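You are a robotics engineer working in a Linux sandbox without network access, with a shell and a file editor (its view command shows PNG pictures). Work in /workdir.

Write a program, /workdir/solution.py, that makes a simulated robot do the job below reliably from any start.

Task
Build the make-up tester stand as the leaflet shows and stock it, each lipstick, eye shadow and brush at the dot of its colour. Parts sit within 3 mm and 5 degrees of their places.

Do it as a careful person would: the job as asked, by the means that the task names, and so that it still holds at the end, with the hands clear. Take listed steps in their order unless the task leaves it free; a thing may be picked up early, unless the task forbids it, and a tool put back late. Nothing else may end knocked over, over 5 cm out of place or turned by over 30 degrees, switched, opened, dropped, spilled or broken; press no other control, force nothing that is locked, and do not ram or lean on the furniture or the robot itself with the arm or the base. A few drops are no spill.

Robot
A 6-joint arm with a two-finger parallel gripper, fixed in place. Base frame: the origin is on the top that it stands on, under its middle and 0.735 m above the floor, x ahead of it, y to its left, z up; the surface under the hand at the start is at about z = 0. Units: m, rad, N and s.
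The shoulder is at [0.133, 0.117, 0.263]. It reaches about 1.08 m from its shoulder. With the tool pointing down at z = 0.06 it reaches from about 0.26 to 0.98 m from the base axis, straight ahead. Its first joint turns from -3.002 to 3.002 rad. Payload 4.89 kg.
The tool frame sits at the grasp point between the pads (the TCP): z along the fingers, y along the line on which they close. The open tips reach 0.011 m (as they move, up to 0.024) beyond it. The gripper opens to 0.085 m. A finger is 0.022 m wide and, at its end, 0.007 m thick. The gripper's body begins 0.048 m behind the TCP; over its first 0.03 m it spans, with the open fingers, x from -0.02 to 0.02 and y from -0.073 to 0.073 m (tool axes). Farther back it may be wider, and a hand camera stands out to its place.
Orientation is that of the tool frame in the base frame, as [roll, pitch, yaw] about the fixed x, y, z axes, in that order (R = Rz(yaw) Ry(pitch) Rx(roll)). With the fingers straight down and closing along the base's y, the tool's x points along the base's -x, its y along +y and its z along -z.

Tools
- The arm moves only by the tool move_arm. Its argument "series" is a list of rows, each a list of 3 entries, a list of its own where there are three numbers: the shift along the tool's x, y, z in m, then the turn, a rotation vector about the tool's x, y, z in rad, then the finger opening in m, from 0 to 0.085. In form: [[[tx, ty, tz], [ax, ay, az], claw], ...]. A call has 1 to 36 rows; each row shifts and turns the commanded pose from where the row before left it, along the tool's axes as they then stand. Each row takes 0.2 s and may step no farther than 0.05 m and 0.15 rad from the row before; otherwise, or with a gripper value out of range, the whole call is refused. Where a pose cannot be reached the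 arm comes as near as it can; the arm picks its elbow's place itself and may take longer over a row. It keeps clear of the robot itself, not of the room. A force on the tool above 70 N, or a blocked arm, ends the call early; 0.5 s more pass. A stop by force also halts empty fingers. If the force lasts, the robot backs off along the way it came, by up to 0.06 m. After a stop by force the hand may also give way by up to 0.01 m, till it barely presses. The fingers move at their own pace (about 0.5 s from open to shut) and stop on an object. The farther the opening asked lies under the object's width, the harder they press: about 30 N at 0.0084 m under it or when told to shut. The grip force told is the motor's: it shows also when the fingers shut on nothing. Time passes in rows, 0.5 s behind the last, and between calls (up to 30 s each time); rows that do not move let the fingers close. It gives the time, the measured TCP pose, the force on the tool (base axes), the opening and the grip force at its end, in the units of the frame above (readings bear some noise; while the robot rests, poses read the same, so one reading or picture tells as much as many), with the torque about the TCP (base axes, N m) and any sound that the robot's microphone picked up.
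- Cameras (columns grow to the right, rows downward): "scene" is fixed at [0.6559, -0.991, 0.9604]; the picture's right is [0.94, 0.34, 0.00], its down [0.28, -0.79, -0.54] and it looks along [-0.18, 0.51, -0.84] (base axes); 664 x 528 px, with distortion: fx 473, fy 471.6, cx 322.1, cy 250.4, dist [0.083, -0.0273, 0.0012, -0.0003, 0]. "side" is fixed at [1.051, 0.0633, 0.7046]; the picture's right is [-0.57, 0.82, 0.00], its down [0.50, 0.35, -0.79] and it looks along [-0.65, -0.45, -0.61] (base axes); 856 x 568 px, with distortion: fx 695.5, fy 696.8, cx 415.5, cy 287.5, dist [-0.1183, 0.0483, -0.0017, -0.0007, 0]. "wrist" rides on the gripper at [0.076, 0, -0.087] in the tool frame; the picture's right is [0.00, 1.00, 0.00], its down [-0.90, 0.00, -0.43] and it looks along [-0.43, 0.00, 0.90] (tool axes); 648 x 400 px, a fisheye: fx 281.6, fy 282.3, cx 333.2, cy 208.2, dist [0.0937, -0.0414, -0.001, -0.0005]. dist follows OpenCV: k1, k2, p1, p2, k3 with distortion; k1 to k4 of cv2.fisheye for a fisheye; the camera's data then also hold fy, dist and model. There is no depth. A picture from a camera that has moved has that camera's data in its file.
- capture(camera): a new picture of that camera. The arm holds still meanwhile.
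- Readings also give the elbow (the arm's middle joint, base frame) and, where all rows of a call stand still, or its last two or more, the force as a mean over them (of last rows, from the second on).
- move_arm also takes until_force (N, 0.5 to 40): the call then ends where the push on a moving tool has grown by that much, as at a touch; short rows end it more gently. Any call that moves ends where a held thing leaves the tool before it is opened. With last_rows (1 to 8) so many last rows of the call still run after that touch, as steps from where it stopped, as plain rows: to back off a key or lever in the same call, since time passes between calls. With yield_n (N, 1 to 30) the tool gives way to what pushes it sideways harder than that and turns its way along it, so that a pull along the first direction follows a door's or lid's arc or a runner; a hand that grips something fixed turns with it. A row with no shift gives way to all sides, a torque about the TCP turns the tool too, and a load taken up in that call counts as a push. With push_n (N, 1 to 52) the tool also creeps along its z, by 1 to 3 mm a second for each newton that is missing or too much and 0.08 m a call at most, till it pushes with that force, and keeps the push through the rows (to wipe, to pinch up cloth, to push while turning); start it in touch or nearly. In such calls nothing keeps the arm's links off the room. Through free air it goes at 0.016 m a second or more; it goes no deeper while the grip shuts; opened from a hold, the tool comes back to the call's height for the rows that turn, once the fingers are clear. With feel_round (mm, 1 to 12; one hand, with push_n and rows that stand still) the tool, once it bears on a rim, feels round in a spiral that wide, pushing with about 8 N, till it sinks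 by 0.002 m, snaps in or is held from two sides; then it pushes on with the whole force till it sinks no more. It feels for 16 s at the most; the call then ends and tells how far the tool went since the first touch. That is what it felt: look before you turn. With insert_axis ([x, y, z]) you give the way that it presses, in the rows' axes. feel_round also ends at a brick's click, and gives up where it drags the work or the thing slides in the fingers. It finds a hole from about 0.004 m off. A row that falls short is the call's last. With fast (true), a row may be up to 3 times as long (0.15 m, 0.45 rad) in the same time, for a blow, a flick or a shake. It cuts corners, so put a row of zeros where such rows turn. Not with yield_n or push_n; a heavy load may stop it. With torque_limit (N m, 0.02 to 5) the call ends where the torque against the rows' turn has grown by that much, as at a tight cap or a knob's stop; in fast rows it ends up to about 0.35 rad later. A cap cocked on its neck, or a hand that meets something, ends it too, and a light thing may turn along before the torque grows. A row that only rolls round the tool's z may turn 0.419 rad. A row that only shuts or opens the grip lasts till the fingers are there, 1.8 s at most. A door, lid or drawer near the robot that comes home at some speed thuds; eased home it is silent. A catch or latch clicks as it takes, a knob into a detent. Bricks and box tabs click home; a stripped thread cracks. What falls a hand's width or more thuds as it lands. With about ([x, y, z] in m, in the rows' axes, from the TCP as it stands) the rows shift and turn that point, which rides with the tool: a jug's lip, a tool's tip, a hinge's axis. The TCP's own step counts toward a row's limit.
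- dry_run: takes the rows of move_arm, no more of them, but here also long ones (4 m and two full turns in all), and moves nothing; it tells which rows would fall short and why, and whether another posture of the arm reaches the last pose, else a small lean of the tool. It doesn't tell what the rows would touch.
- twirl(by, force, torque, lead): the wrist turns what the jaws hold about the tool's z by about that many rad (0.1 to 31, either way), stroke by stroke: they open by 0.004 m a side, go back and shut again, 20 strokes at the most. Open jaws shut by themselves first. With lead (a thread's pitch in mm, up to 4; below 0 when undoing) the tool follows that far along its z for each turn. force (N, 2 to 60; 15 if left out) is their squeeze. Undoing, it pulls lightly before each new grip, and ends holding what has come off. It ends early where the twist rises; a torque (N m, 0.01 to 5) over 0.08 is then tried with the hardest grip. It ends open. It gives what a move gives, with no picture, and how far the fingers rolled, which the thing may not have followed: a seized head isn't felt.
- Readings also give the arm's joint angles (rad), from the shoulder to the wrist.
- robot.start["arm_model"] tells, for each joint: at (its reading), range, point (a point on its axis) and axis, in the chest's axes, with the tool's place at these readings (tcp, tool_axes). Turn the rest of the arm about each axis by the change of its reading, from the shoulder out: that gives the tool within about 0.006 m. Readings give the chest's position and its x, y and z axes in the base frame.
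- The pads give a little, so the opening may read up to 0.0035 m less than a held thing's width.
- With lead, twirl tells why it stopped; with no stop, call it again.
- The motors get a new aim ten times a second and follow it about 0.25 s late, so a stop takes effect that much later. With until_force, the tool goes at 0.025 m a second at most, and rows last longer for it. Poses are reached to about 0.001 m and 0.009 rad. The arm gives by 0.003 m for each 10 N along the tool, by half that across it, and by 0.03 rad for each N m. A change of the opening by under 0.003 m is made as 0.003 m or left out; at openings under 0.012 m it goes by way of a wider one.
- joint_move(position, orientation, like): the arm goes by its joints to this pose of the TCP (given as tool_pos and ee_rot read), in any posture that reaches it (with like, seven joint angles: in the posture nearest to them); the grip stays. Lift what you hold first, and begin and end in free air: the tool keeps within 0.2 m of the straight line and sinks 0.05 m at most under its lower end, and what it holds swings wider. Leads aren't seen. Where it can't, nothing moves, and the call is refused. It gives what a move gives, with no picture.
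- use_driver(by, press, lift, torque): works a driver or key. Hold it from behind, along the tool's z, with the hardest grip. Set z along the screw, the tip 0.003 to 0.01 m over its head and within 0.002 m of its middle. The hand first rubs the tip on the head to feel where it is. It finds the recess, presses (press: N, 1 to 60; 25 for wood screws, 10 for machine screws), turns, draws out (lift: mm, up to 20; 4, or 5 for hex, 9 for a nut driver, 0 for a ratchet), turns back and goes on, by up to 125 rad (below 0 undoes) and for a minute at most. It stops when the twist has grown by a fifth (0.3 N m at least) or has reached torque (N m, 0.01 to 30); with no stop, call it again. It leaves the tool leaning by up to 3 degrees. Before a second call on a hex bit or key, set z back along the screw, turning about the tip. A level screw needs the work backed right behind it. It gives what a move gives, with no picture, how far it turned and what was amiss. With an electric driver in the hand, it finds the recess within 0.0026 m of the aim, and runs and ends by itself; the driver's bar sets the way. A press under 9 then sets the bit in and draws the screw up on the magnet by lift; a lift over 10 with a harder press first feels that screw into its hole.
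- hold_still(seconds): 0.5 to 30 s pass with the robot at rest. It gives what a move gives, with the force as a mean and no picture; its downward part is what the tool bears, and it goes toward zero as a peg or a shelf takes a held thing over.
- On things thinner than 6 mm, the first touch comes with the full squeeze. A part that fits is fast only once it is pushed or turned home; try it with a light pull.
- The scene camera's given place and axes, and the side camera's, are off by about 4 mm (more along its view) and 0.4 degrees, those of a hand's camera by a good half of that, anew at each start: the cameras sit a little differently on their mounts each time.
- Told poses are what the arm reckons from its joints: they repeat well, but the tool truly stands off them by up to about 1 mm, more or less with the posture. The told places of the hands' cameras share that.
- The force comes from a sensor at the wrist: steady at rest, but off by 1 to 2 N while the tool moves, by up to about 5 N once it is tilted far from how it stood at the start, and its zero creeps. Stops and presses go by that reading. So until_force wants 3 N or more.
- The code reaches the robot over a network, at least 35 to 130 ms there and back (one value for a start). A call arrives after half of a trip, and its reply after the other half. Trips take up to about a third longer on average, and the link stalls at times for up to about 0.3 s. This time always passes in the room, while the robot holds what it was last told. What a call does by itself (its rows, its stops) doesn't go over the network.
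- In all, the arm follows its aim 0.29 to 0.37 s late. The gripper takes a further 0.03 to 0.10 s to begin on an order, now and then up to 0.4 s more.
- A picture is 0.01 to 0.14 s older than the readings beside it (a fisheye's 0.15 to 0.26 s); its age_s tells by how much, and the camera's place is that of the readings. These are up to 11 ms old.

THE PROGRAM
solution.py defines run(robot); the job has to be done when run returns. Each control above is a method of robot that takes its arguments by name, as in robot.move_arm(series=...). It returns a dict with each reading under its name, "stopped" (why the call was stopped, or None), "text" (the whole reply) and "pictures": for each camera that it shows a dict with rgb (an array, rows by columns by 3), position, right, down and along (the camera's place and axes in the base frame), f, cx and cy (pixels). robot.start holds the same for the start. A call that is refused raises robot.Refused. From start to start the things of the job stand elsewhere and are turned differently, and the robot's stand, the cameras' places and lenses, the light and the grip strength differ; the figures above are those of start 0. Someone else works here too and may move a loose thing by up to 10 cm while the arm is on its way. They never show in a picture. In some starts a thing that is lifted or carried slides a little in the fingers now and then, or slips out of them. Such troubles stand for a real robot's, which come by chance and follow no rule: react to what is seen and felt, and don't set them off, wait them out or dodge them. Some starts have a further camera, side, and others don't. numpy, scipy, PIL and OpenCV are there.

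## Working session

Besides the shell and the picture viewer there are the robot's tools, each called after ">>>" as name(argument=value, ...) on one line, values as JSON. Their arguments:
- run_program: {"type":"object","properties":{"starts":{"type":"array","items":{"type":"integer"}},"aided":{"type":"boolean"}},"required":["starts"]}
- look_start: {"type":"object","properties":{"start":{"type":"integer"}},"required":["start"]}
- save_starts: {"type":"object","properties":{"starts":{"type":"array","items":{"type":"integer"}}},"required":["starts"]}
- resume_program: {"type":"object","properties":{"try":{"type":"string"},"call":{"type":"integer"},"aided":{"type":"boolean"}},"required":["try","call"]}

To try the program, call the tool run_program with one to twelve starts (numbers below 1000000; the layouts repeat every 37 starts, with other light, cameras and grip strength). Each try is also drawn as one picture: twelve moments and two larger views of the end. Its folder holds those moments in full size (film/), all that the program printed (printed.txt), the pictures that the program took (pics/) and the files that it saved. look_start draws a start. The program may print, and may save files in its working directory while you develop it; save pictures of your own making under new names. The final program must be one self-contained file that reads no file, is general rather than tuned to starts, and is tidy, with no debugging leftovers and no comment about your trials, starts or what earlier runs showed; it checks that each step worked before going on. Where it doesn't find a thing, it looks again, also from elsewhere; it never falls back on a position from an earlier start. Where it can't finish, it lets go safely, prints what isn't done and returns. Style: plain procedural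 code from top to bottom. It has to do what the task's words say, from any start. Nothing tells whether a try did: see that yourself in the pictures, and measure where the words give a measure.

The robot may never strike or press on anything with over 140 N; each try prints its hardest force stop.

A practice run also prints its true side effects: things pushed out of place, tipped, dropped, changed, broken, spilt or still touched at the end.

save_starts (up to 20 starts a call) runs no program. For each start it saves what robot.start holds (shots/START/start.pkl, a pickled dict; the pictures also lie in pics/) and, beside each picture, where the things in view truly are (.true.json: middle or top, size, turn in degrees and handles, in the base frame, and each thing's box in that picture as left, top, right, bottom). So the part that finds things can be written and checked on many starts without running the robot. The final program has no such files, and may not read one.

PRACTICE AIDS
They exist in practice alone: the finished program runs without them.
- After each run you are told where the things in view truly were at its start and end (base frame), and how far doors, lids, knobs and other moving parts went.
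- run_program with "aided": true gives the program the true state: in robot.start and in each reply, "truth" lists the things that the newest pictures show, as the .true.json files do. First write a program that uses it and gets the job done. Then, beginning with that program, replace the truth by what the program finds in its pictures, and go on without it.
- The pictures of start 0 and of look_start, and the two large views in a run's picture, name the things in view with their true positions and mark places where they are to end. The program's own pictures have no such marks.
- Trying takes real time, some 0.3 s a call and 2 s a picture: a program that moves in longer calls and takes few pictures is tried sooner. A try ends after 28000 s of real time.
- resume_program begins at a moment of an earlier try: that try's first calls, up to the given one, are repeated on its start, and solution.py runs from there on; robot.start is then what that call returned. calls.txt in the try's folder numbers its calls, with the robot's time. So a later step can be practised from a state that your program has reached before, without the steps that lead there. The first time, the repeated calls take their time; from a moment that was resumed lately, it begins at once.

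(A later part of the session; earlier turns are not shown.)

```bash
cd /workdir; mkdir -p dev v; python3 -c "
import pickle,json,glob
for s in range(37):
    d=pickle.load(open(f'shots/{s}/start.pkl','rb'))
    print(s,d['tool_pos'],d['ee_rot'],{c:(p['rgb'].shape[:2],[round(x,2) for x in p['position']],p['f'],p['model']) for c,p in d['pictures'].items()})
"
python3 -c "
import json,glob
for s in range(37):
    T={}
    for f in glob.glob(f'/workdir/shots/{s}/pics/*.true.json'):
        for t in json.load(open(f))['things']: T[t['name']]=t
    print(s,[(n,t['centre'],t['size'],t['yaw']) for n,t in T.items() if 'lipstick ' in n or 'base' in n], len(T))
    print('    ',[n for n in T])
"
```

```text
0 [0.4713, -0.1, 0.2762] [3.141, 0.0, -3.142] {'scene': ((528, 664), [np.float64(0.66), np.float64(-0.99), np.float64(0.96)], 473.0, 'radial'), 'wrist': ((400, 648), [np.float64(0.4), np.float64(-0.1), np.float64(0.36)], 281.6, 'fisheye'), 'side': ((568, 856), [np.float64(1.05), np.float64(0.06), np.float64(0.7)], 695.5, 'radial')}
1 [0.5705, -0.1093, 0.341] [3.141, 0.0, -3.14] {'scene': ((528, 664), [np.float64(0.84), np.float64(-1.12), np.float64(0.68)], 598.6, 'radial'), 'wrist': ((400, 648), [np.float64(0.5), np.float64(-0.11), np.float64(0.43)], 281.6, 'fisheye'), 'side': ((568, 856), [np.float64(0.91), np.float64(0.18), np.float64(0.65)], 672.3, 'radial')}
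2 [0.3911, -0.3929, 0.2588] [-3.14, 0.0, -3.14] {'scene': ((528, 664), [np.float64(0.75), np.float64(-1.23), np.float64(0.64)], 576.6, 'radial'), 'wrist': ((400, 648), [np.float64(0.31), np.float64(-0.39), np.float64(0.35)], 281.6, 'fisheye'), 'side': ((568, 856), [np.float64(1.26), np.float64(0.26), np.float64(0.79)], 695.5, 'radial')}
3 [0.5603, 0.2809, 0.3143] [-3.142, 0.002, 3.142] {'scene': ((528, 664), [np.float64(1.48), np.float64(0.22), np.float64(1.14)], 727.9, 'radial'), 'wrist': ((400, 648), [np.float64(0.48), np.float64(0.28), np.float64(0.4)], 281.6, 'fisheye'), 'side': ((568, 856), [np.float64(0.55), np.float64(-0.63), np.float64(0.88)], 527.9, 'radial')}
4 [0.1538, -0.5558, 0.2903] [3.141, 0.0, 3.141] {'scene': ((528, 664), [np.float64(0.99), np.float64(-1.03), np.float64(0.68)], 555.8, 'radial'), 'wrist': ((400, 648), [np.float64(0.08), np.float64(-0.56), np.float64(0.38)], 281.6, 'fisheye'), 'side': ((568, 856), [np.float64(0.69), np.float64(0.17), np.float64(0.78)], 583.3, 'radial')}
5 [0.1255, -0.4427, 0.3458] [-3.142, 0.0, -3.141] {'scene': ((528, 664), [np.float64(0.98), np.float64(-0.83), np.float64(0.84)], 519.0, 'radial'), 'wrist': ((400, 648), [np.float64(0.05), np.float64(-0.44), np.float64(0.43)], 281.6, 'fisheye'), 'side': ((568, 856), [np.float64(1.28), np.float64(-1.04), np.float64(1.51)], 695.5, 'radial')}
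6 [0.759, 0.1926, 0.1555] [3.14, 0.001, -3.142] {'scene': ((528, 664), [np.float64(0.34), np.float64(-0.62), np.float64(0.87)], 536.9, 'radial'), 'wrist': ((400, 648), [np.float64(0.68), np.float64(0.19), np.float64(0.24)], 281.6, 'fisheye'), 'side': ((568, 856), [np.float64(0.56), np.float64(-1.16), np.float64(1.43)], 695.5, 'radial')}
7 [0.5361, -0.1141, 0.2493] [3.141, 0.0, -3.141] {'scene': ((528, 664), [np.float64(0.95), np.float64(-0.91), np.float64(0.78)], 559.0, 'radial'), 'wrist': ((400, 648), [np.float64(0.46), np.float64(-0.11), np.float64(0.34)], 281.6, 'fisheye'), 'side': ((568, 856), [np.float64(1.01), np.float64(0.14), np.float64(0.64)], 695.5, 'radial')}
8 [0.3567, -0.4277, 0.2498] [-3.142, 0.0, -3.141] {'scene': ((528, 664), [np.float64(0.87), np.float64(-1.12), np.float64(0.74)], 576.9, 'radial'), 'wrist': ((400, 648), [np.float64(0.28), np.float64(-0.43), np.float64(0.34)], 281.6, 'fisheye'), 'side': ((568, 856), [np.float64(0.8), np.float64(0.15), np.float64(0.74)], 695.5, 'radial')}
9 [0.7602, 0.1783, 0.1544] [-3.141, 0.0, -3.141] {'scene': ((528, 664), [np.float64(0.28), np.float64(-0.7), np.float64(0.8)], 562.9, 'radial'), 'wrist': ((400, 648), [np.float64(0.68), np.float64(0.18), np.float64(0.24)], 281.6, 'fisheye'), 'side': ((568, 856), [np.float64(0.51), np.float64(-1.32), np.float64(1.3)], 695.5, 'radial')}
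10 [0.4861, 0.1637, 0.2449] [-3.142, 0.0, 3.141] {'scene': ((528, 664), [np.float64(1.24), np.float64(0.11), np.float64(0.87)], 555.1, 'radial'), 'wrist': ((400, 648), [np.float64(0.41), np.float64(0.16), np.float64(0.33)], 281.6, 'fisheye'), 'side': ((568, 856), [np.float64(0.48), np.float64(-0.62), np.float64(0.87)], 509.6, 'radial')}
11 [0.6075, 0.0141, 0.3392] [3.141, 0.0, -3.141] {'scene': ((528, 664), [np.float64(1.26), np.float64(0.1), np.float64(0.85)], 618.5, 'radial'), 'wrist': ((400, 648), [np.float64(0.53), np.float64(0.01), np.float64(0.43)], 281.6, 'fisheye'), 'side': ((568, 856), [np.float64(0.52), np.float64(-0.62), np.float64(0.85)], 538.3, 'radial')}
12 [0.4276, -0.2869, 0.2432] [-3.141, 0.0, 3.142] {'scene': ((528, 664), [np.float64(0.93), np.float64(-1.09), np.float64(0.65)], 592.8, 'radial'), 'wrist': ((400, 648), [np.float64(0.35), np.float64(-0.29), np.float64(0.33)], 281.6, 'fisheye'), 'side': ((568, 856), [np.float64(1.01), np.float64(0.49), np.float64(0.82)], 695.5, 'radial')}
13 [0.4521, -0.0477, 0.3439] [-3.14, 0.002, -3.14] {'scene': ((528, 664), [np.float64(0.96), np.float64(-0.79), np.float64(0.84)], 522.1, 'radial'), 'wrist': ((400, 648), [np.float64(0.38), np.float64(-0.05), np.float64(0.43)], 281.6, 'fisheye'), 'side': ((568, 856), [np.float64(-0.51), np.float64(-0.9), np.float64(0.84)], 695.5, 'radial')}
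14 [0.5434, -0.3086, 0.349] [-3.14, 0.0, -3.141] {'scene': ((528, 664), [np.float64(0.71), np.float64(-1.23), np.float64(0.66)], 576.1, 'radial'), 'wrist': ((400, 648), [np.float64(0.47), np.float64(-0.31), np.float64(0.44)], 281.6, 'fisheye'), 'side': ((568, 856), [np.float64(1.4), np.float64(-1.57), np.float64(1.04)], 695.5, 'radial')}
15 [0.558, -0.1359, 0.2603] [3.142, 0.0, 3.142] {'scene': ((528, 664), [np.float64(-0.15), np.float64(-0.79), np.float64(0.75)], 587.8, 'radial'), 'wrist': ((400, 648), [np.float64(0.48), np.float64(-0.14), np.float64(0.35)], 281.6, 'fisheye'), 'side': ((568, 856), [np.float64(1.33), np.float64(-1.07), np.float64(0.88)], 695.5, 'radial')}
16 [0.1114, -0.4613, 0.346] [3.142, 0.0, 3.141] {'scene': ((528, 664), [np.float64(0.79), np.float64(-1.09), np.float64(0.7)], 587.0, 'radial'), 'wrist': ((400, 648), [np.float64(0.04), np.float64(-0.46), np.float64(0.43)], 281.6, 'fisheye'), 'side': ((568, 856), [np.float64(0.83), np.float64(0.14), np.float64(0.7)], 592.4, 'radial')}
17 [0.7596, 0.1846, 0.1548] [3.141, 0.0, -3.139] {'scene': ((528, 664), [np.float64(0.21), np.float64(-1.06), np.float64(0.89)], 727.9, 'radial'), 'wrist': ((400, 648), [np.float64(0.68), np.float64(0.18), np.float64(0.24)], 281.6, 'fisheye'), 'side': ((568, 856), [np.float64(-0.12), np.float64(-0.39), np.float64(0.69)], 532.4, 'radial')}
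18 [0.3303, 0.2817, 0.3166] [-3.141, 0.0, 3.141] {'scene': ((528, 664), [np.float64(1.27), np.float64(0.24), np.float64(0.7)], 626.1, 'radial'), 'wrist': ((400, 648), [np.float64(0.25), np.float64(0.28), np.float64(0.4)], 281.6, 'fisheye'), 'side': ((568, 856), [np.float64(0.45), np.float64(-0.87), np.float64(1.17)], 693.8, 'radial')}
19 [0.3251, 0.3722, 0.3338] [3.141, 0.0, 3.141] {'scene': ((528, 664), [np.float64(1.25), np.float64(0.1), np.float64(0.8)], 606.1, 'radial'), 'wrist': ((400, 648), [np.float64(0.25), np.float64(0.37), np.float64(0.42)], 281.6, 'fisheye'), 'side': ((568, 856), [np.float64(0.28), np.float64(-0.74), np.float64(0.8)], 515.7, 'radial')}
20 [0.4613, 0.4479, 0.2927] [-3.142, 0.0, 3.142] {'scene': ((528, 664), [np.float64(1.3), np.float64(0.16), np.float64(0.72)], 663.2, 'radial'), 'wrist': ((400, 648), [np.float64(0.39), np.float64(0.45), np.float64(0.38)], 281.6, 'fisheye'), 'side': ((568, 856), [np.float64(0.3), np.float64(-1.12), np.float64(0.84)], 695.5, 'radial')}
21 [0.6117, 0.2406, 0.3533] [-3.142, 0.0, 3.141] {'scene': ((528, 664), [np.float64(1.37), np.float64(0.18), np.float64(1.19)], 727.9, 'radial'), 'wrist': ((400, 648), [np.float64(0.54), np.float64(0.24), np.float64(0.44)], 281.6, 'fisheye'), 'side': ((568, 856), [np.float64(0.47), np.float64(-0.97), np.float64(0.92)], 695.5, 'radial')}
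22 [0.388, -0.2577, 0.2746] [-3.141, 0.0, 3.142] {'scene': ((528, 664), [np.float64(0.77), np.float64(-1.1), np.float64(0.78)], 582.5, 'radial'), 'wrist': ((400, 648), [np.float64(0.31), np.float64(-0.26), np.float64(0.36)], 281.6, 'fisheye'), 'side': ((568, 856), [np.float64(1.12), np.float64(0.28), np.float64(1.0)], 695.5, 'radial')}
23 [0.4023, -0.315, 0.2686] [3.142, 0.0, -3.141] {'scene': ((528, 664), [np.float64(0.93), np.float64(0.11), np.float64(0.75)], 725.7, 'radial'), 'wrist': ((400, 648), [np.float64(0.33), np.float64(-0.32), np.float64(0.36)], 281.6, 'fisheye'), 'side': ((568, 856), [np.float64(0.8), np.float64(-1.1), np.float64(0.75)], 532.0, 'radial')}
24 [0.7601, 0.1829, 0.1555] [3.14, 0.002, -3.142] {'scene': ((528, 664), [np.float64(0.26), np.float64(-1.13), np.float64(0.8)], 727.9, 'radial'), 'wrist': ((400, 648), [np.float64(0.68), np.float64(0.18), np.float64(0.24)], 281.6, 'fisheye'), 'side': ((568, 856), [np.float64(0.26), np.float64(-1.13), np.float64(1.43)], 695.5, 'radial')}
25 [0.0143, -0.4543, 0.2711] [-3.141, 0.0, 3.142] {'scene': ((528, 664), [np.float64(0.77), np.float64(-1.16), np.float64(0.75)], 526.0, 'radial'), 'wrist': ((400, 648), [np.float64(-0.06), np.float64(-0.45), np.float64(0.36)], 281.6, 'fisheye'), 'side': ((568, 856), [np.float64(0.95), np.float64(0.35), np.float64(0.96)], 695.5, 'radial')}
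26 [0.5367, -0.2065, 0.2843] [-3.14, 0.0, 3.142] {'scene': ((528, 664), [np.float64(0.82), np.float64(-1.25), np.float64(1.09)], 727.9, 'radial'), 'wrist': ((400, 648), [np.float64(0.46), np.float64(-0.21), np.float64(0.37)], 281.6, 'fisheye'), 'side': ((568, 856), [np.float64(1.15), np.float64(0.26), np.float64(1.0)], 695.5, 'radial')}
27 [0.4911, 0.3781, 0.2944] [-3.142, -0.002, 3.141] {'scene': ((528, 664), [np.float64(1.37), np.float64(0.14), np.float64(0.68)], 717.7, 'radial'), 'wrist': ((400, 648), [np.float64(0.42), np.float64(0.38), np.float64(0.38)], 281.6, 'fisheye'), 'side': ((568, 856), [np.float64(0.33), np.float64(-1.0), np.float64(0.86)], 695.5, 'radial')}
28 [0.76, 0.1821, 0.1558] [3.14, 0.002, -3.142] {'scene': ((528, 664), [np.float64(0.4), np.float64(-0.67), np.float64(0.88)], 545.6, 'radial'), 'wrist': ((400, 648), [np.float64(0.68), np.float64(0.18), np.float64(0.24)], 281.6, 'fisheye'), 'side': ((568, 856), [np.float64(0.22), np.float64(-1.34), np.float64(1.23)], 695.5, 'radial')}
29 [0.6113, 0.2439, 0.353] [3.142, 0.0, -3.141] {'scene': ((528, 664), [np.float64(1.29), np.float64(0.14), np.float64(0.78)], 641.4, 'radial'), 'wrist': ((400, 648), [np.float64(0.54), np.float64(0.24), np.float64(0.44)], 281.6, 'fisheye'), 'side': ((568, 856), [np.float64(0.54), np.float64(-0.63), np.float64(0.8)], 537.6, 'radial')}
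30 [0.7593, 0.1887, 0.1551] [3.14, 0.002, 3.142] {'scene': ((528, 664), [np.float64(0.14), np.float64(-0.74), np.float64(0.65)], 609.3, 'radial'), 'wrist': ((400, 648), [np.float64(0.68), np.float64(0.19), np.float64(0.24)], 281.6, 'fisheye'), 'side': ((568, 856), [np.float64(0.37), np.float64(-1.12), np.float64(1.46)], 695.5, 'radial')}
31 [0.3342, -0.5116, 0.292] [3.142, 0.0, -3.141] {'scene': ((528, 664), [np.float64(1.03), np.float64(-1.24), np.float64(0.96)], 727.9, 'radial'), 'wrist': ((400, 648), [np.float64(0.26), np.float64(-0.51), np.float64(0.38)], 281.6, 'fisheye'), 'side': ((568, 856), [np.float64(0.8), np.float64(0.11), np.float64(0.79)], 611.8, 'radial')}
32 [0.3237, -0.4894, 0.3149] [-3.141, 0.0, 3.141] {'scene': ((528, 664), [np.float64(0.85), np.float64(-0.97), np.float64(0.83)], 581.3, 'radial'), 'wrist': ((400, 648), [np.float64(0.25), np.float64(-0.49), np.float64(0.4)], 281.6, 'fisheye'), 'side': ((568, 856), [np.float64(0.88), np.float64(0.26), np.float64(0.63)], 660.3, 'radial')}
33 [0.4943, 0.3177, 0.2736] [3.141, -0.001, -3.14] {'scene': ((528, 664), [np.float64(1.15), np.float64(0.26), np.float64(0.82)], 600.4, 'radial'), 'wrist': ((400, 648), [np.float64(0.42), np.float64(0.32), np.float64(0.36)], 281.6, 'fisheye'), 'side': ((568, 856), [np.float64(0.31), np.float64(-0.76), np.float64(0.7)], 524.3, 'radial')}
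34 [0.7583, 0.2021, 0.1552] [3.14, 0.0, 3.142] {'scene': ((528, 664), [np.float64(0.34), np.float64(-0.75), np.float64(0.8)], 551.3, 'radial'), 'wrist': ((400, 648), [np.float64(0.68), np.float64(0.2), np.float64(0.24)], 281.6, 'fisheye'), 'side': ((568, 856), [np.float64(0.17), np.float64(-1.3), np.float64(1.28)], 695.5, 'radial')}
35 [0.0463, -0.4698, 0.3017] [3.141, 0.002, -3.14] {'scene': ((528, 664), [np.float64(0.75), np.float64(0.0), np.float64(0.92)], 509.4, 'radial'), 'wrist': ((400, 648), [np.float64(-0.03), np.float64(-0.47), np.float64(0.39)], 281.6, 'fisheye'), 'side': ((568, 856), [np.float64(1.0), np.float64(-1.58), np.float64(1.31)], 695.5, 'radial')}
36 [0.5342, 0.4433, 0.3526] [3.141, 0.0, 3.141] {'scene': ((528, 664), [np.float64(1.33), np.float64(0.16), np.float64(0.69)], 598.9, 'radial'), 'wrist': ((400, 648), [np.float64(0.46), np.float64(0.44), np.float64(0.44)], 281.6, 'fisheye'), 'side': ((568, 856), [np.float64(0.41), np.float64(-0.84), np.float64(0.69)], 603.8, 'radial')}
0 [('tester stand base', [0.409, -0.456, 0.012], [0.27, 0.164, 0.023], 91.0), ('lipstick riser', [0.499, -0.805, 0.018], [0.2, 0.03, 0.028], -94.0)] 16
     ['tester stand base', 'lipstick riser', 'beige lipstick', 'pink lipstick', 'orange lipstick', 'red lipstick', 'purple lipstick', 'brown lipstick', 'blue eye shadow', 'teal eye shadow', 'green eye shadow', 'yellow eye shadow', 'grey eye shadow', 'bronzer brush', 'blush brush', 'eye brush']
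1 [('tester stand base', [0.435, -0.449, 0.012], [0.27, 0.164, 0.023], -91.0), ('lipstick riser', [0.446, -0.755, 0.018], [0.2, 0.03, 0.028], 93.0)] 16
     ['tester stand base', 'lipstick riser', 'beige lipstick', 'pink lipstick', 'orange lipstick', 'red lipstick', 'purple lipstick', 'brown lipstick', 'blue eye shadow', 'teal eye shadow', 'green eye shadow', 'yellow eye shadow', 'grey eye shadow', 'bronzer brush', 'blush brush', 'eye brush']
2 [('tester stand base', [0.374, -0.481, 0.012], [0.27, 0.164, 0.023], 5.0), ('lipstick riser', [0.471, -0.814, 0.018], [0.2, 0.03, 0.028], 82.0)] 16
     ['tester stand base', 'lipstick riser', 'beige lipstick', 'pink lipstick', 'orange lipstick', 'red lipstick', 'purple lipstick', 'brown lipstick', 'blue eye shadow', 'teal eye shadow', 'green eye shadow', 'yellow eye shadow', 'grey eye shadow', 'bronzer brush', 'blush brush', 'eye brush']
3 [('tester stand base', [0.561, 0.073, 0.012], [0.27, 0.164, 0.023], 43.0), ('lipstick riser', [0.402, -0.283, 0.018], [0.2, 0.03, 0.028], -122.0)] 16
     ['tester stand base', 'lipstick riser', 'beige lipstick', 'pink lipstick', 'orange lipstick', 'red lipstick', 'purple lipstick', 'brown lipstick', 'blue eye shadow', 'teal eye shadow', 'green eye shadow', 'yellow eye shadow', 'grey eye shadow', 'bronzer brush', 'blush brush', 'eye brush']
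4 [('tester stand base', [0.394, -0.506, 0.012], [0.27, 0.164, 0.023], -11.0), ('lipstick riser', [0.47, -0.829, 0.018], [0.2, 0.03, 0.028], -88.0)] 16
     ['tester stand base', 'lipstick riser', 'beige lipstick', 'pink lipstick', 'orange lipstick', 'red lipstick', 'purple lipstick', 'brown lipstick', 'blue eye shadow', 'teal eye shadow', 'green eye shadow', 'yellow eye shadow', 'grey eye shadow', 'bronzer brush', 'blush brush', 'eye brush']
5 [('tester stand base', [0.49, -0.393, 0.012], [0.27, 0.164, 0.023], 97.0), ('lipstick riser', [0.139, -0.451, 0.018], [0.2, 0.03, 0.028], -5.0)] 16
     ['tester stand base', 'lipstick riser', 'beige lipstick', 'pink lipstick', 'orange lipstick', 'red lipstick', 'purple lipstick', 'brown lipstick', 'blue eye shadow', 'teal eye shadow', 'green eye shadow', 'yellow eye shadow', 'grey eye shadow', 'bronzer brush', 'blush brush', 'eye brush']
6 [('tester stand base', [0.527, -0.022, 0.012], [0.27, 0.164, 0.023], -68.0), ('lipstick riser', [0.351, -0.287, 0.018], [0.2, 0.03, 0.028], 42.0)] 16
     ['tester stand base', 'lipstick riser', 'beige lipstick', 'pink lipstick', 'orange lipstick', 'red lipstick', 'purple lipstick', 'brown lipstick', 'blue eye shadow', 'teal eye shadow', 'green eye shadow', 'yellow eye shadow', 'grey eye shadow', 'bronzer brush', 'blush brush', 'eye brush']
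7 [('tester stand base', [0.403, -0.436, 0.012], [0.27, 0.164, 0.023], 90.0), ('lipstick riser', [0.45, -0.744, 0.018], [0.2, 0.03, 0.028], 90.0)] 16
     ['tester stand base', 'lipstick riser', 'beige lipstick', 'pink lipstick', 'orange lipstick', 'red lipstick', 'purple lipstick', 'brown lipstick', 'blue eye shadow', 'teal eye shadow', 'green eye shadow', 'yellow eye shadow', 'grey eye shadow', 'bronzer brush', 'blush brush', 'eye brush']
8 [('tester stand base', [0.282, -0.5, 0.012], [0.27, 0.164, 0.023], 80.0), ('lipstick riser', [0.43, -0.818, 0.018], [0.2, 0.03, 0.028], 102.0)] 16
     ['tester stand base', 'lipstick riser', 'beige lipstick', 'pink lipstick', 'orange lipstick', 'red lipstick', 'purple lipstick', 'brown lipstick', 'blue eye shadow', 'teal eye shadow', 'green eye shadow', 'yellow eye shadow', 'grey eye shadow', 'bronzer brush', 'blush brush', 'eye brush']
9 [('tester stand base', [0.546, -0.039, 0.012], [0.27, 0.164, 0.023], 108.0), ('lipstick riser', [0.34, -0.325, 0.018], [0.2, 0.03, 0.028], 43.0)] 16
     ['tester stand base', 'lipstick riser', 'beige lipstick', 'pink lipstick', 'orange lipstick', 'red lipstick', 'purple lipstick', 'brown lipstick', 'blue eye shadow', 'teal eye shadow', 'green eye shadow', 'yellow eye shadow', 'grey eye shadow', 'bronzer brush', 'blush brush', 'eye brush']
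10 [('tester stand base', [0.575, 0.067, 0.012], [0.27, 0.164, 0.023], 38.0), ('lipstick riser', [0.419, -0.254, 0.018], [0.2, 0.03, 0.028], 42.0)] 16
     ['tester stand base', 'lipstick riser', 'beige lipstick', 'pink lipstick', 'orange lipstick', 'red lipstick', 'purple lipstick', 'brown lipstick', 'blue eye shadow', 'teal eye shadow', 'green eye shadow', 'yellow eye shadow', 'grey eye shadow', 'bronzer brush', 'blush brush', 'eye brush']
11 [('tester stand base', [0.592, 0.042, 0.012], [0.27, 0.164, 0.023], -37.0), ('lipstick riser', [0.442, -0.232, 0.018], [0.2, 0.03, 0.028], 53.0)] 16
     ['tester stand base', 'lipstick riser', 'beige lipstick', 'pink lipstick', 'orange lipstick', 'red lipstick', 'purple lipstick', 'brown lipstick', 'blue eye shadow', 'teal eye shadow', 'green eye shadow', 'yellow eye shadow', 'grey eye shadow', 'bronzer brush', 'blush brush', 'eye brush']
12 [('tester stand base', [0.423, -0.445, 0.012], [0.27, 0.164, 0.023], 85.0), ('lipstick riser', [0.478, -0.754, 0.018], [0.2, 0.03, 0.028], 98.0)] 16
     ['tester stand base', 'lipstick riser', 'beige lipstick', 'pink lipstick', 'orange lipstick', 'red lipstick', 'purple lipstick', 'brown lipstick', 'blue eye shadow', 'teal eye shadow', 'green eye shadow', 'yellow eye shadow', 'grey eye shadow', 'bronzer brush', 'blush brush', 'eye brush']
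13 [('tester stand base', [0.438, -0.36, 0.012], [0.27, 0.164, 0.023], 90.0), ('lipstick riser', [0.154, -0.459, 0.018], [0.2, 0.03, 0.028], -9.0)] 16
     ['tester stand base', 'lipstick riser', 'beige lipstick', 'pink lipstick', 'orange lipstick', 'red lipstick', 'purple lipstick', 'brown lipstick', 'blue eye shadow', 'teal eye shadow', 'green eye shadow', 'yellow eye shadow', 'grey eye shadow', 'bronzer brush', 'blush brush', 'eye brush']
14 [('tester stand base', [0.377, -0.45, 0.012], [0.27, 0.164, 0.023], -33.0), ('lipstick riser', [0.471, -0.78, 0.018], [0.2, 0.03, 0.028], -96.0)] 16
     ['tester stand base', 'lipstick riser', 'beige lipstick', 'pink lipstick', 'orange lipstick', 'red lipstick', 'purple lipstick', 'brown lipstick', 'blue eye shadow', 'teal eye shadow', 'green eye shadow', 'yellow eye shadow', 'grey eye shadow', 'bronzer brush', 'blush brush', 'eye brush']
15 [('tester stand base', [0.441, -0.396, 0.012], [0.27, 0.164, 0.023], 81.0), ('lipstick riser', [0.169, -0.422, 0.018], [0.2, 0.03, 0.028], 0.0)] 16
     ['tester stand base', 'lipstick riser', 'beige lipstick', 'pink lipstick', 'orange lipstick', 'red lipstick', 'purple lipstick', 'brown lipstick', 'blue eye shadow', 'teal eye shadow', 'green eye shadow', 'yellow eye shadow', 'grey eye shadow', 'bronzer brush', 'blush brush', 'eye brush']
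16 [('tester stand base', [0.379, -0.463, 0.012], [0.27, 0.164, 0.023], 173.0), ('lipstick riser', [0.468, -0.746, 0.018], [0.2, 0.03, 0.028], 101.0)] 16
     ['tester stand base', 'lipstick riser', 'beige lipstick', 'pink lipstick', 'orange lipstick', 'red lipstick', 'purple lipstick', 'brown lipstick', 'blue eye shadow', 'teal eye shadow', 'green eye shadow', 'yellow eye shadow', 'grey eye shadow', 'bronzer brush', 'blush brush', 'eye brush']
17 [('tester stand base', [0.538, -0.043, 0.012], [0.27, 0.164, 0.023], 37.0), ('lipstick riser', [0.376, -0.286, 0.018], [0.2, 0.03, 0.028], 43.0)] 16
     ['tester stand base', 'lipstick riser', 'beige lipstick', 'pink lipstick', 'orange lipstick', 'red lipstick', 'purple lipstick', 'brown lipstick', 'blue eye shadow', 'teal eye shadow', 'green eye shadow', 'yellow eye shadow', 'grey eye shadow', 'bronzer brush', 'blush brush', 'eye brush']
18 [('tester stand base', [0.53, -0.034, 0.012], [0.27, 0.164, 0.023], 38.0), ('lipstick riser', [0.337, -0.343, 0.018], [0.2, 0.03, 0.028], 38.0)] 16
     ['tester stand base', 'lipstick riser', 'beige lipstick', 'pink lipstick', 'orange lipstick', 'red lipstick', 'purple lipstick', 'brown lipstick', 'blue eye shadow', 'teal eye shadow', 'green eye shadow', 'yellow eye shadow', 'grey eye shadow', 'bronzer brush', 'blush brush', 'eye brush']
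19 [('tester stand base', [0.563, -0.066, 0.012], [0.27, 0.164, 0.023], 99.0), ('lipstick riser', [0.343, -0.327, 0.018], [0.2, 0.03, 0.028], 37.0)] 16
     ['tester stand base', 'lipstick riser', 'beige lipstick', 'pink lipstick', 'orange lipstick', 'red lipstick', 'purple lipstick', 'brown lipstick', 'blue eye shadow', 'teal eye shadow', 'green eye shadow', 'yellow eye shadow', 'grey eye shadow', 'bronzer brush', 'blush brush', 'eye brush']
20 [('tester stand base', [0.537, -0.01, 0.012], [0.27, 0.164, 0.023], -33.0), ('lipstick riser', [0.358, -0.289, 0.018], [0.2, 0.03, 0.028], 51.0)] 16
     ['tester stand base', 'lipstick riser', 'beige lipstick', 'pink lipstick', 'orange lipstick', 'red lipstick', 'purple lipstick', 'brown lipstick', 'blue eye shadow', 'teal eye shadow', 'green eye shadow', 'yellow eye shadow', 'grey eye shadow', 'bronzer brush', 'blush brush', 'eye brush']
21 [('tester stand base', [0.601, 0.044, 0.012], [0.27, 0.164, 0.023], -52.0), ('lipstick riser', [0.45, -0.217, 0.018], [0.2, 0.03, 0.028], 41.0)] 16
     ['tester stand base', 'lipstick riser', 'beige lipstick', 'pink lipstick', 'orange lipstick', 'red lipstick', 'purple lipstick', 'brown lipstick', 'blue eye shadow', 'teal eye shadow', 'green eye shadow', 'yellow eye shadow', 'grey eye shadow', 'bronzer brush', 'blush brush', 'eye brush']
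22 [('tester stand base', [0.407, -0.456, 0.012], [0.27, 0.164, 0.023], -172.0), ('lipstick riser', [0.468, -0.783, 0.018], [0.2, 0.03, 0.028], 76.0)] 16
     ['tester stand base', 'lipstick riser', 'beige lipstick', 'pink lipstick', 'orange lipstick', 'red lipstick', 'purple lipstick', 'brown lipstick', 'blue eye shadow', 'teal eye shadow', 'green eye shadow', 'yellow eye shadow', 'grey eye shadow', 'bronzer brush', 'blush brush', 'eye brush']
23 [('tester stand base', [0.365, -0.46, 0.012], [0.27, 0.164, 0.023], 89.0), ('lipstick riser', [0.475, -0.778, 0.018], [0.2, 0.03, 0.028], 88.0)] 16
     ['tester stand base', 'lipstick riser', 'beige lipstick', 'pink lipstick', 'orange lipstick', 'red lipstick', 'purple lipstick', 'brown lipstick', 'blue eye shadow', 'teal eye shadow', 'green eye shadow', 'yellow eye shadow', 'grey eye shadow', 'bronzer brush', 'blush brush', 'eye brush']
24 [('tester stand base', [0.537, -0.03, 0.012], [0.27, 0.164, 0.023], 136.0), ('lipstick riser', [0.345, -0.316, 0.018], [0.2, 0.03, 0.028], 43.0)] 16
     ['tester stand base', 'lipstick riser', 'beige lipstick', 'pink lipstick', 'orange lipstick', 'red lipstick', 'purple lipstick', 'brown lipstick', 'blue eye shadow', 'teal eye shadow', 'green eye shadow', 'yellow eye shadow', 'grey eye shadow', 'bronzer brush', 'blush brush', 'eye brush']
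25 [('tester stand base', [0.421, -0.501, 0.012], [0.27, 0.164, 0.023], 26.0), ('lipstick riser', [0.455, -0.864, 0.018], [0.2, 0.03, 0.028], 84.0)] 16
     ['tester stand base', 'lipstick riser', 'beige lipstick', 'pink lipstick', 'orange lipstick', 'red lipstick', 'purple lipstick', 'brown lipstick', 'blue eye shadow', 'teal eye shadow', 'green eye shadow', 'yellow eye shadow', 'grey eye shadow', 'bronzer brush', 'blush brush', 'eye brush']
26 [('tester stand base', [0.425, -0.432, 0.012], [0.27, 0.164, 0.023], 179.0), ('lipstick riser', [0.466, -0.752, 0.018], [0.2, 0.03, 0.028], -92.0)] 16
     ['tester stand base', 'lipstick riser', 'beige lipstick', 'pink lipstick', 'orange lipstick', 'red lipstick', 'purple lipstick', 'brown lipstick', 'blue eye shadow', 'teal eye shadow', 'green eye shadow', 'yellow eye shadow', 'grey eye shadow', 'bronzer brush', 'blush brush', 'eye brush']
27 [('tester stand base', [0.644, 0.034, 0.012], [0.27, 0.164, 0.023], -34.0), ('lipstick riser', [0.433, -0.219, 0.018], [0.2, 0.03, 0.028], 55.0)] 16
     ['tester stand base', 'lipstick riser', 'beige lipstick', 'pink lipstick', 'orange lipstick', 'red lipstick', 'purple lipstick', 'brown lipstick', 'blue eye shadow', 'teal eye shadow', 'green eye shadow', 'yellow eye shadow', 'grey eye shadow', 'bronzer brush', 'blush brush', 'eye brush']
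28 [('tester stand base', [0.521, -0.053, 0.012], [0.27, 0.164, 0.023], 155.0), ('lipstick riser', [0.338, -0.332, 0.018], [0.2, 0.03, 0.028], 39.0)] 16
     ['tester stand base', 'lipstick riser', 'beige lipstick', 'pink lipstick', 'orange lipstick', 'red lipstick', 'purple lipstick', 'brown lipstick', 'blue eye shadow', 'teal eye shadow', 'green eye shadow', 'yellow eye shadow', 'grey eye shadow', 'bronzer brush', 'blush brush', 'eye brush']
29 [('tester stand base', [0.591, 0.048, 0.012], [0.27, 0.164, 0.023], -39.0), ('lipstick riser', [0.451, -0.227, 0.018], [0.2, 0.03, 0.028], 36.0)] 16
     ['tester stand base', 'lipstick riser', 'beige lipstick', 'pink lipstick', 'orange lipstick', 'red lipstick', 'purple lipstick', 'brown lipstick', 'blue eye shadow', 'teal eye shadow', 'green eye shadow', 'yellow eye shadow', 'grey eye shadow', 'bronzer brush', 'blush brush', 'eye brush']
30 [('tester stand base', [0.551, -0.047, 0.012], [0.27, 0.164, 0.023], 123.0), ('lipstick riser', [0.356, -0.3, 0.018], [0.2, 0.03, 0.028], 51.0)] 16
     ['tester stand base', 'lipstick riser', 'beige lipstick', 'pink lipstick', 'orange lipstick', 'red lipstick', 'purple lipstick', 'brown lipstick', 'blue eye shadow', 'teal eye shadow', 'green eye shadow', 'yellow eye shadow', 'grey eye shadow', 'bronzer brush', 'blush brush', 'eye brush']
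31 [('tester stand base', [0.344, -0.442, 0.012], [0.27, 0.164, 0.023], 87.0), ('lipstick riser', [0.524, -0.622, 0.014], [0.2, 0.03, 0.028], -75.0)] 16
     ['tester stand base', 'lipstick riser', 'beige lipstick', 'pink lipstick', 'orange lipstick', 'red lipstick', 'purple lipstick', 'brown lipstick', 'blue eye shadow', 'teal eye shadow', 'green eye shadow', 'yellow eye shadow', 'grey eye shadow', 'bronzer brush', 'blush brush', 'eye brush']
32 [('tester stand base', [0.374, -0.426, 0.012], [0.27, 0.164, 0.023], -168.0), ('lipstick riser', [0.459, -0.727, 0.018], [0.2, 0.03, 0.028], -90.0)] 16
     ['tester stand base', 'lipstick riser', 'beige lipstick', 'pink lipstick', 'orange lipstick', 'red lipstick', 'purple lipstick', 'brown lipstick', 'blue eye shadow', 'teal eye shadow', 'green eye shadow', 'yellow eye shadow', 'grey eye shadow', 'bronzer brush', 'blush brush', 'eye brush']
33 [('tester stand base', [0.499, -0.001, 0.012], [0.27, 0.164, 0.023], 40.0), ('lipstick riser', [0.36, -0.31, 0.018], [0.2, 0.03, 0.028], 44.0)] 16
     ['tester stand base', 'lipstick riser', 'beige lipstick', 'pink lipstick', 'orange lipstick', 'red lipstick', 'purple lipstick', 'brown lipstick', 'blue eye shadow', 'teal eye shadow', 'green eye shadow', 'yellow eye shadow', 'grey eye shadow', 'bronzer brush', 'blush brush', 'eye brush']
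34 [('tester stand base', [0.496, 0.001, 0.012], [0.27, 0.164, 0.023], 38.0), ('lipstick riser', [0.324, -0.34, 0.018], [0.2, 0.03, 0.028], 43.0)] 16
     ['tester stand base', 'lipstick riser', 'beige lipstick', 'pink lipstick', 'orange lipstick', 'red lipstick', 'purple lipstick', 'brown lipstick', 'blue eye shadow', 'teal eye shadow', 'green eye shadow', 'yellow eye shadow', 'grey eye shadow', 'bronzer brush', 'blush brush', 'eye brush']
35 [('tester stand base', [0.387, -0.468, 0.012], [0.27, 0.164, 0.023], 18.0), ('lipstick riser', [0.472, -0.803, 0.018], [0.2, 0.03, 0.028], -89.0)] 16
     ['tester stand base', 'lipstick riser', 'beige lipstick', 'pink lipstick', 'orange lipstick', 'red lipstick', 'purple lipstick', 'brown lipstick', 'blue eye shadow', 'teal eye shadow', 'green eye shadow', 'yellow eye shadow', 'grey eye shadow', 'bronzer brush', 'blush brush', 'eye brush']
36 [('tester stand base', [0.55, -0.053, 0.012], [0.27, 0.164, 0.023], 38.0), ('lipstick riser', [0.35, -0.309, 0.018], [0.2, 0.03, 0.028], 51.0)] 16
     ['tester stand base', 'lipstick riser', 'beige lipstick', 'pink lipstick', 'orange lipstick', 'red lipstick', 'purple lipstick', 'brown lipstick', 'blue eye shadow', 'teal eye shadow', 'green eye shadow', 'yellow eye shadow', 'grey eye shadow', 'bronzer brush', 'blush brush', 'eye brush']
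```

```bash
cd /workdir; cat > dev/mont.py <<'E'
import sys,cv2,numpy as np
def mont(files,out,cols=3,w=None,labels=None):
    ims=[cv2.imread(f) if isinstance(f,str) else f for f in files]
    if w: ims=[cv2.resize(i,(w,int(i.shape[0]*w/i.shape[1])),interpolation=cv2.INTER_AREA if w<i.shape[1] else cv2.INTER_CUBIC) for i in ims]
    H=max(i.shape[0] for i in ims);W=max(i.shape[1] for i in ims)
    rows=(len(ims)+cols-1)//cols
    M=np.zeros((rows*H,cols*W,3),np.uint8)
    for k,i in enumerate(ims):
        if i.ndim==2: i=cv2.cvtColor(i,cv2.COLOR_GRAY2BGR)
        i=i.copy()
        if labels: cv2.putText(i,str(labels[k]),(4,16),0,0.55,(0,0,0),3);cv2.putText(i,str(labels[k]),(4,16),0,0.55,(0,255,255),1)
        M[k//cols*H:k//cols*H+i.shape[0],k%cols*W:k%cols*W+i.shape[1]]=i
    cv2.imwrite(out,M)
if __name__=='__main__':
    mont(sys.argv[4:],sys.argv[1],int(sys.argv[2]),int(sys.argv[3]) or None,[f.split('/')[-1][:-4] for f in sys.argv[4:]])
E
python3 -c "
import sys; sys.path.insert(0,'dev')
from mont import *
S=[1,2,3,4,5,6]
mont([f'shots/{s}/pics/000_scene.png' for s in S],'v/a.png',3,None,S)
im=cv2.imread('shots/1/pics/000_side.png'); cv2.imwrite('v/b.png',cv2.resize(im,None,fx=2,fy=2,interpolation=cv2.INTER_CUBIC))
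"
```

```text
(no output)
```

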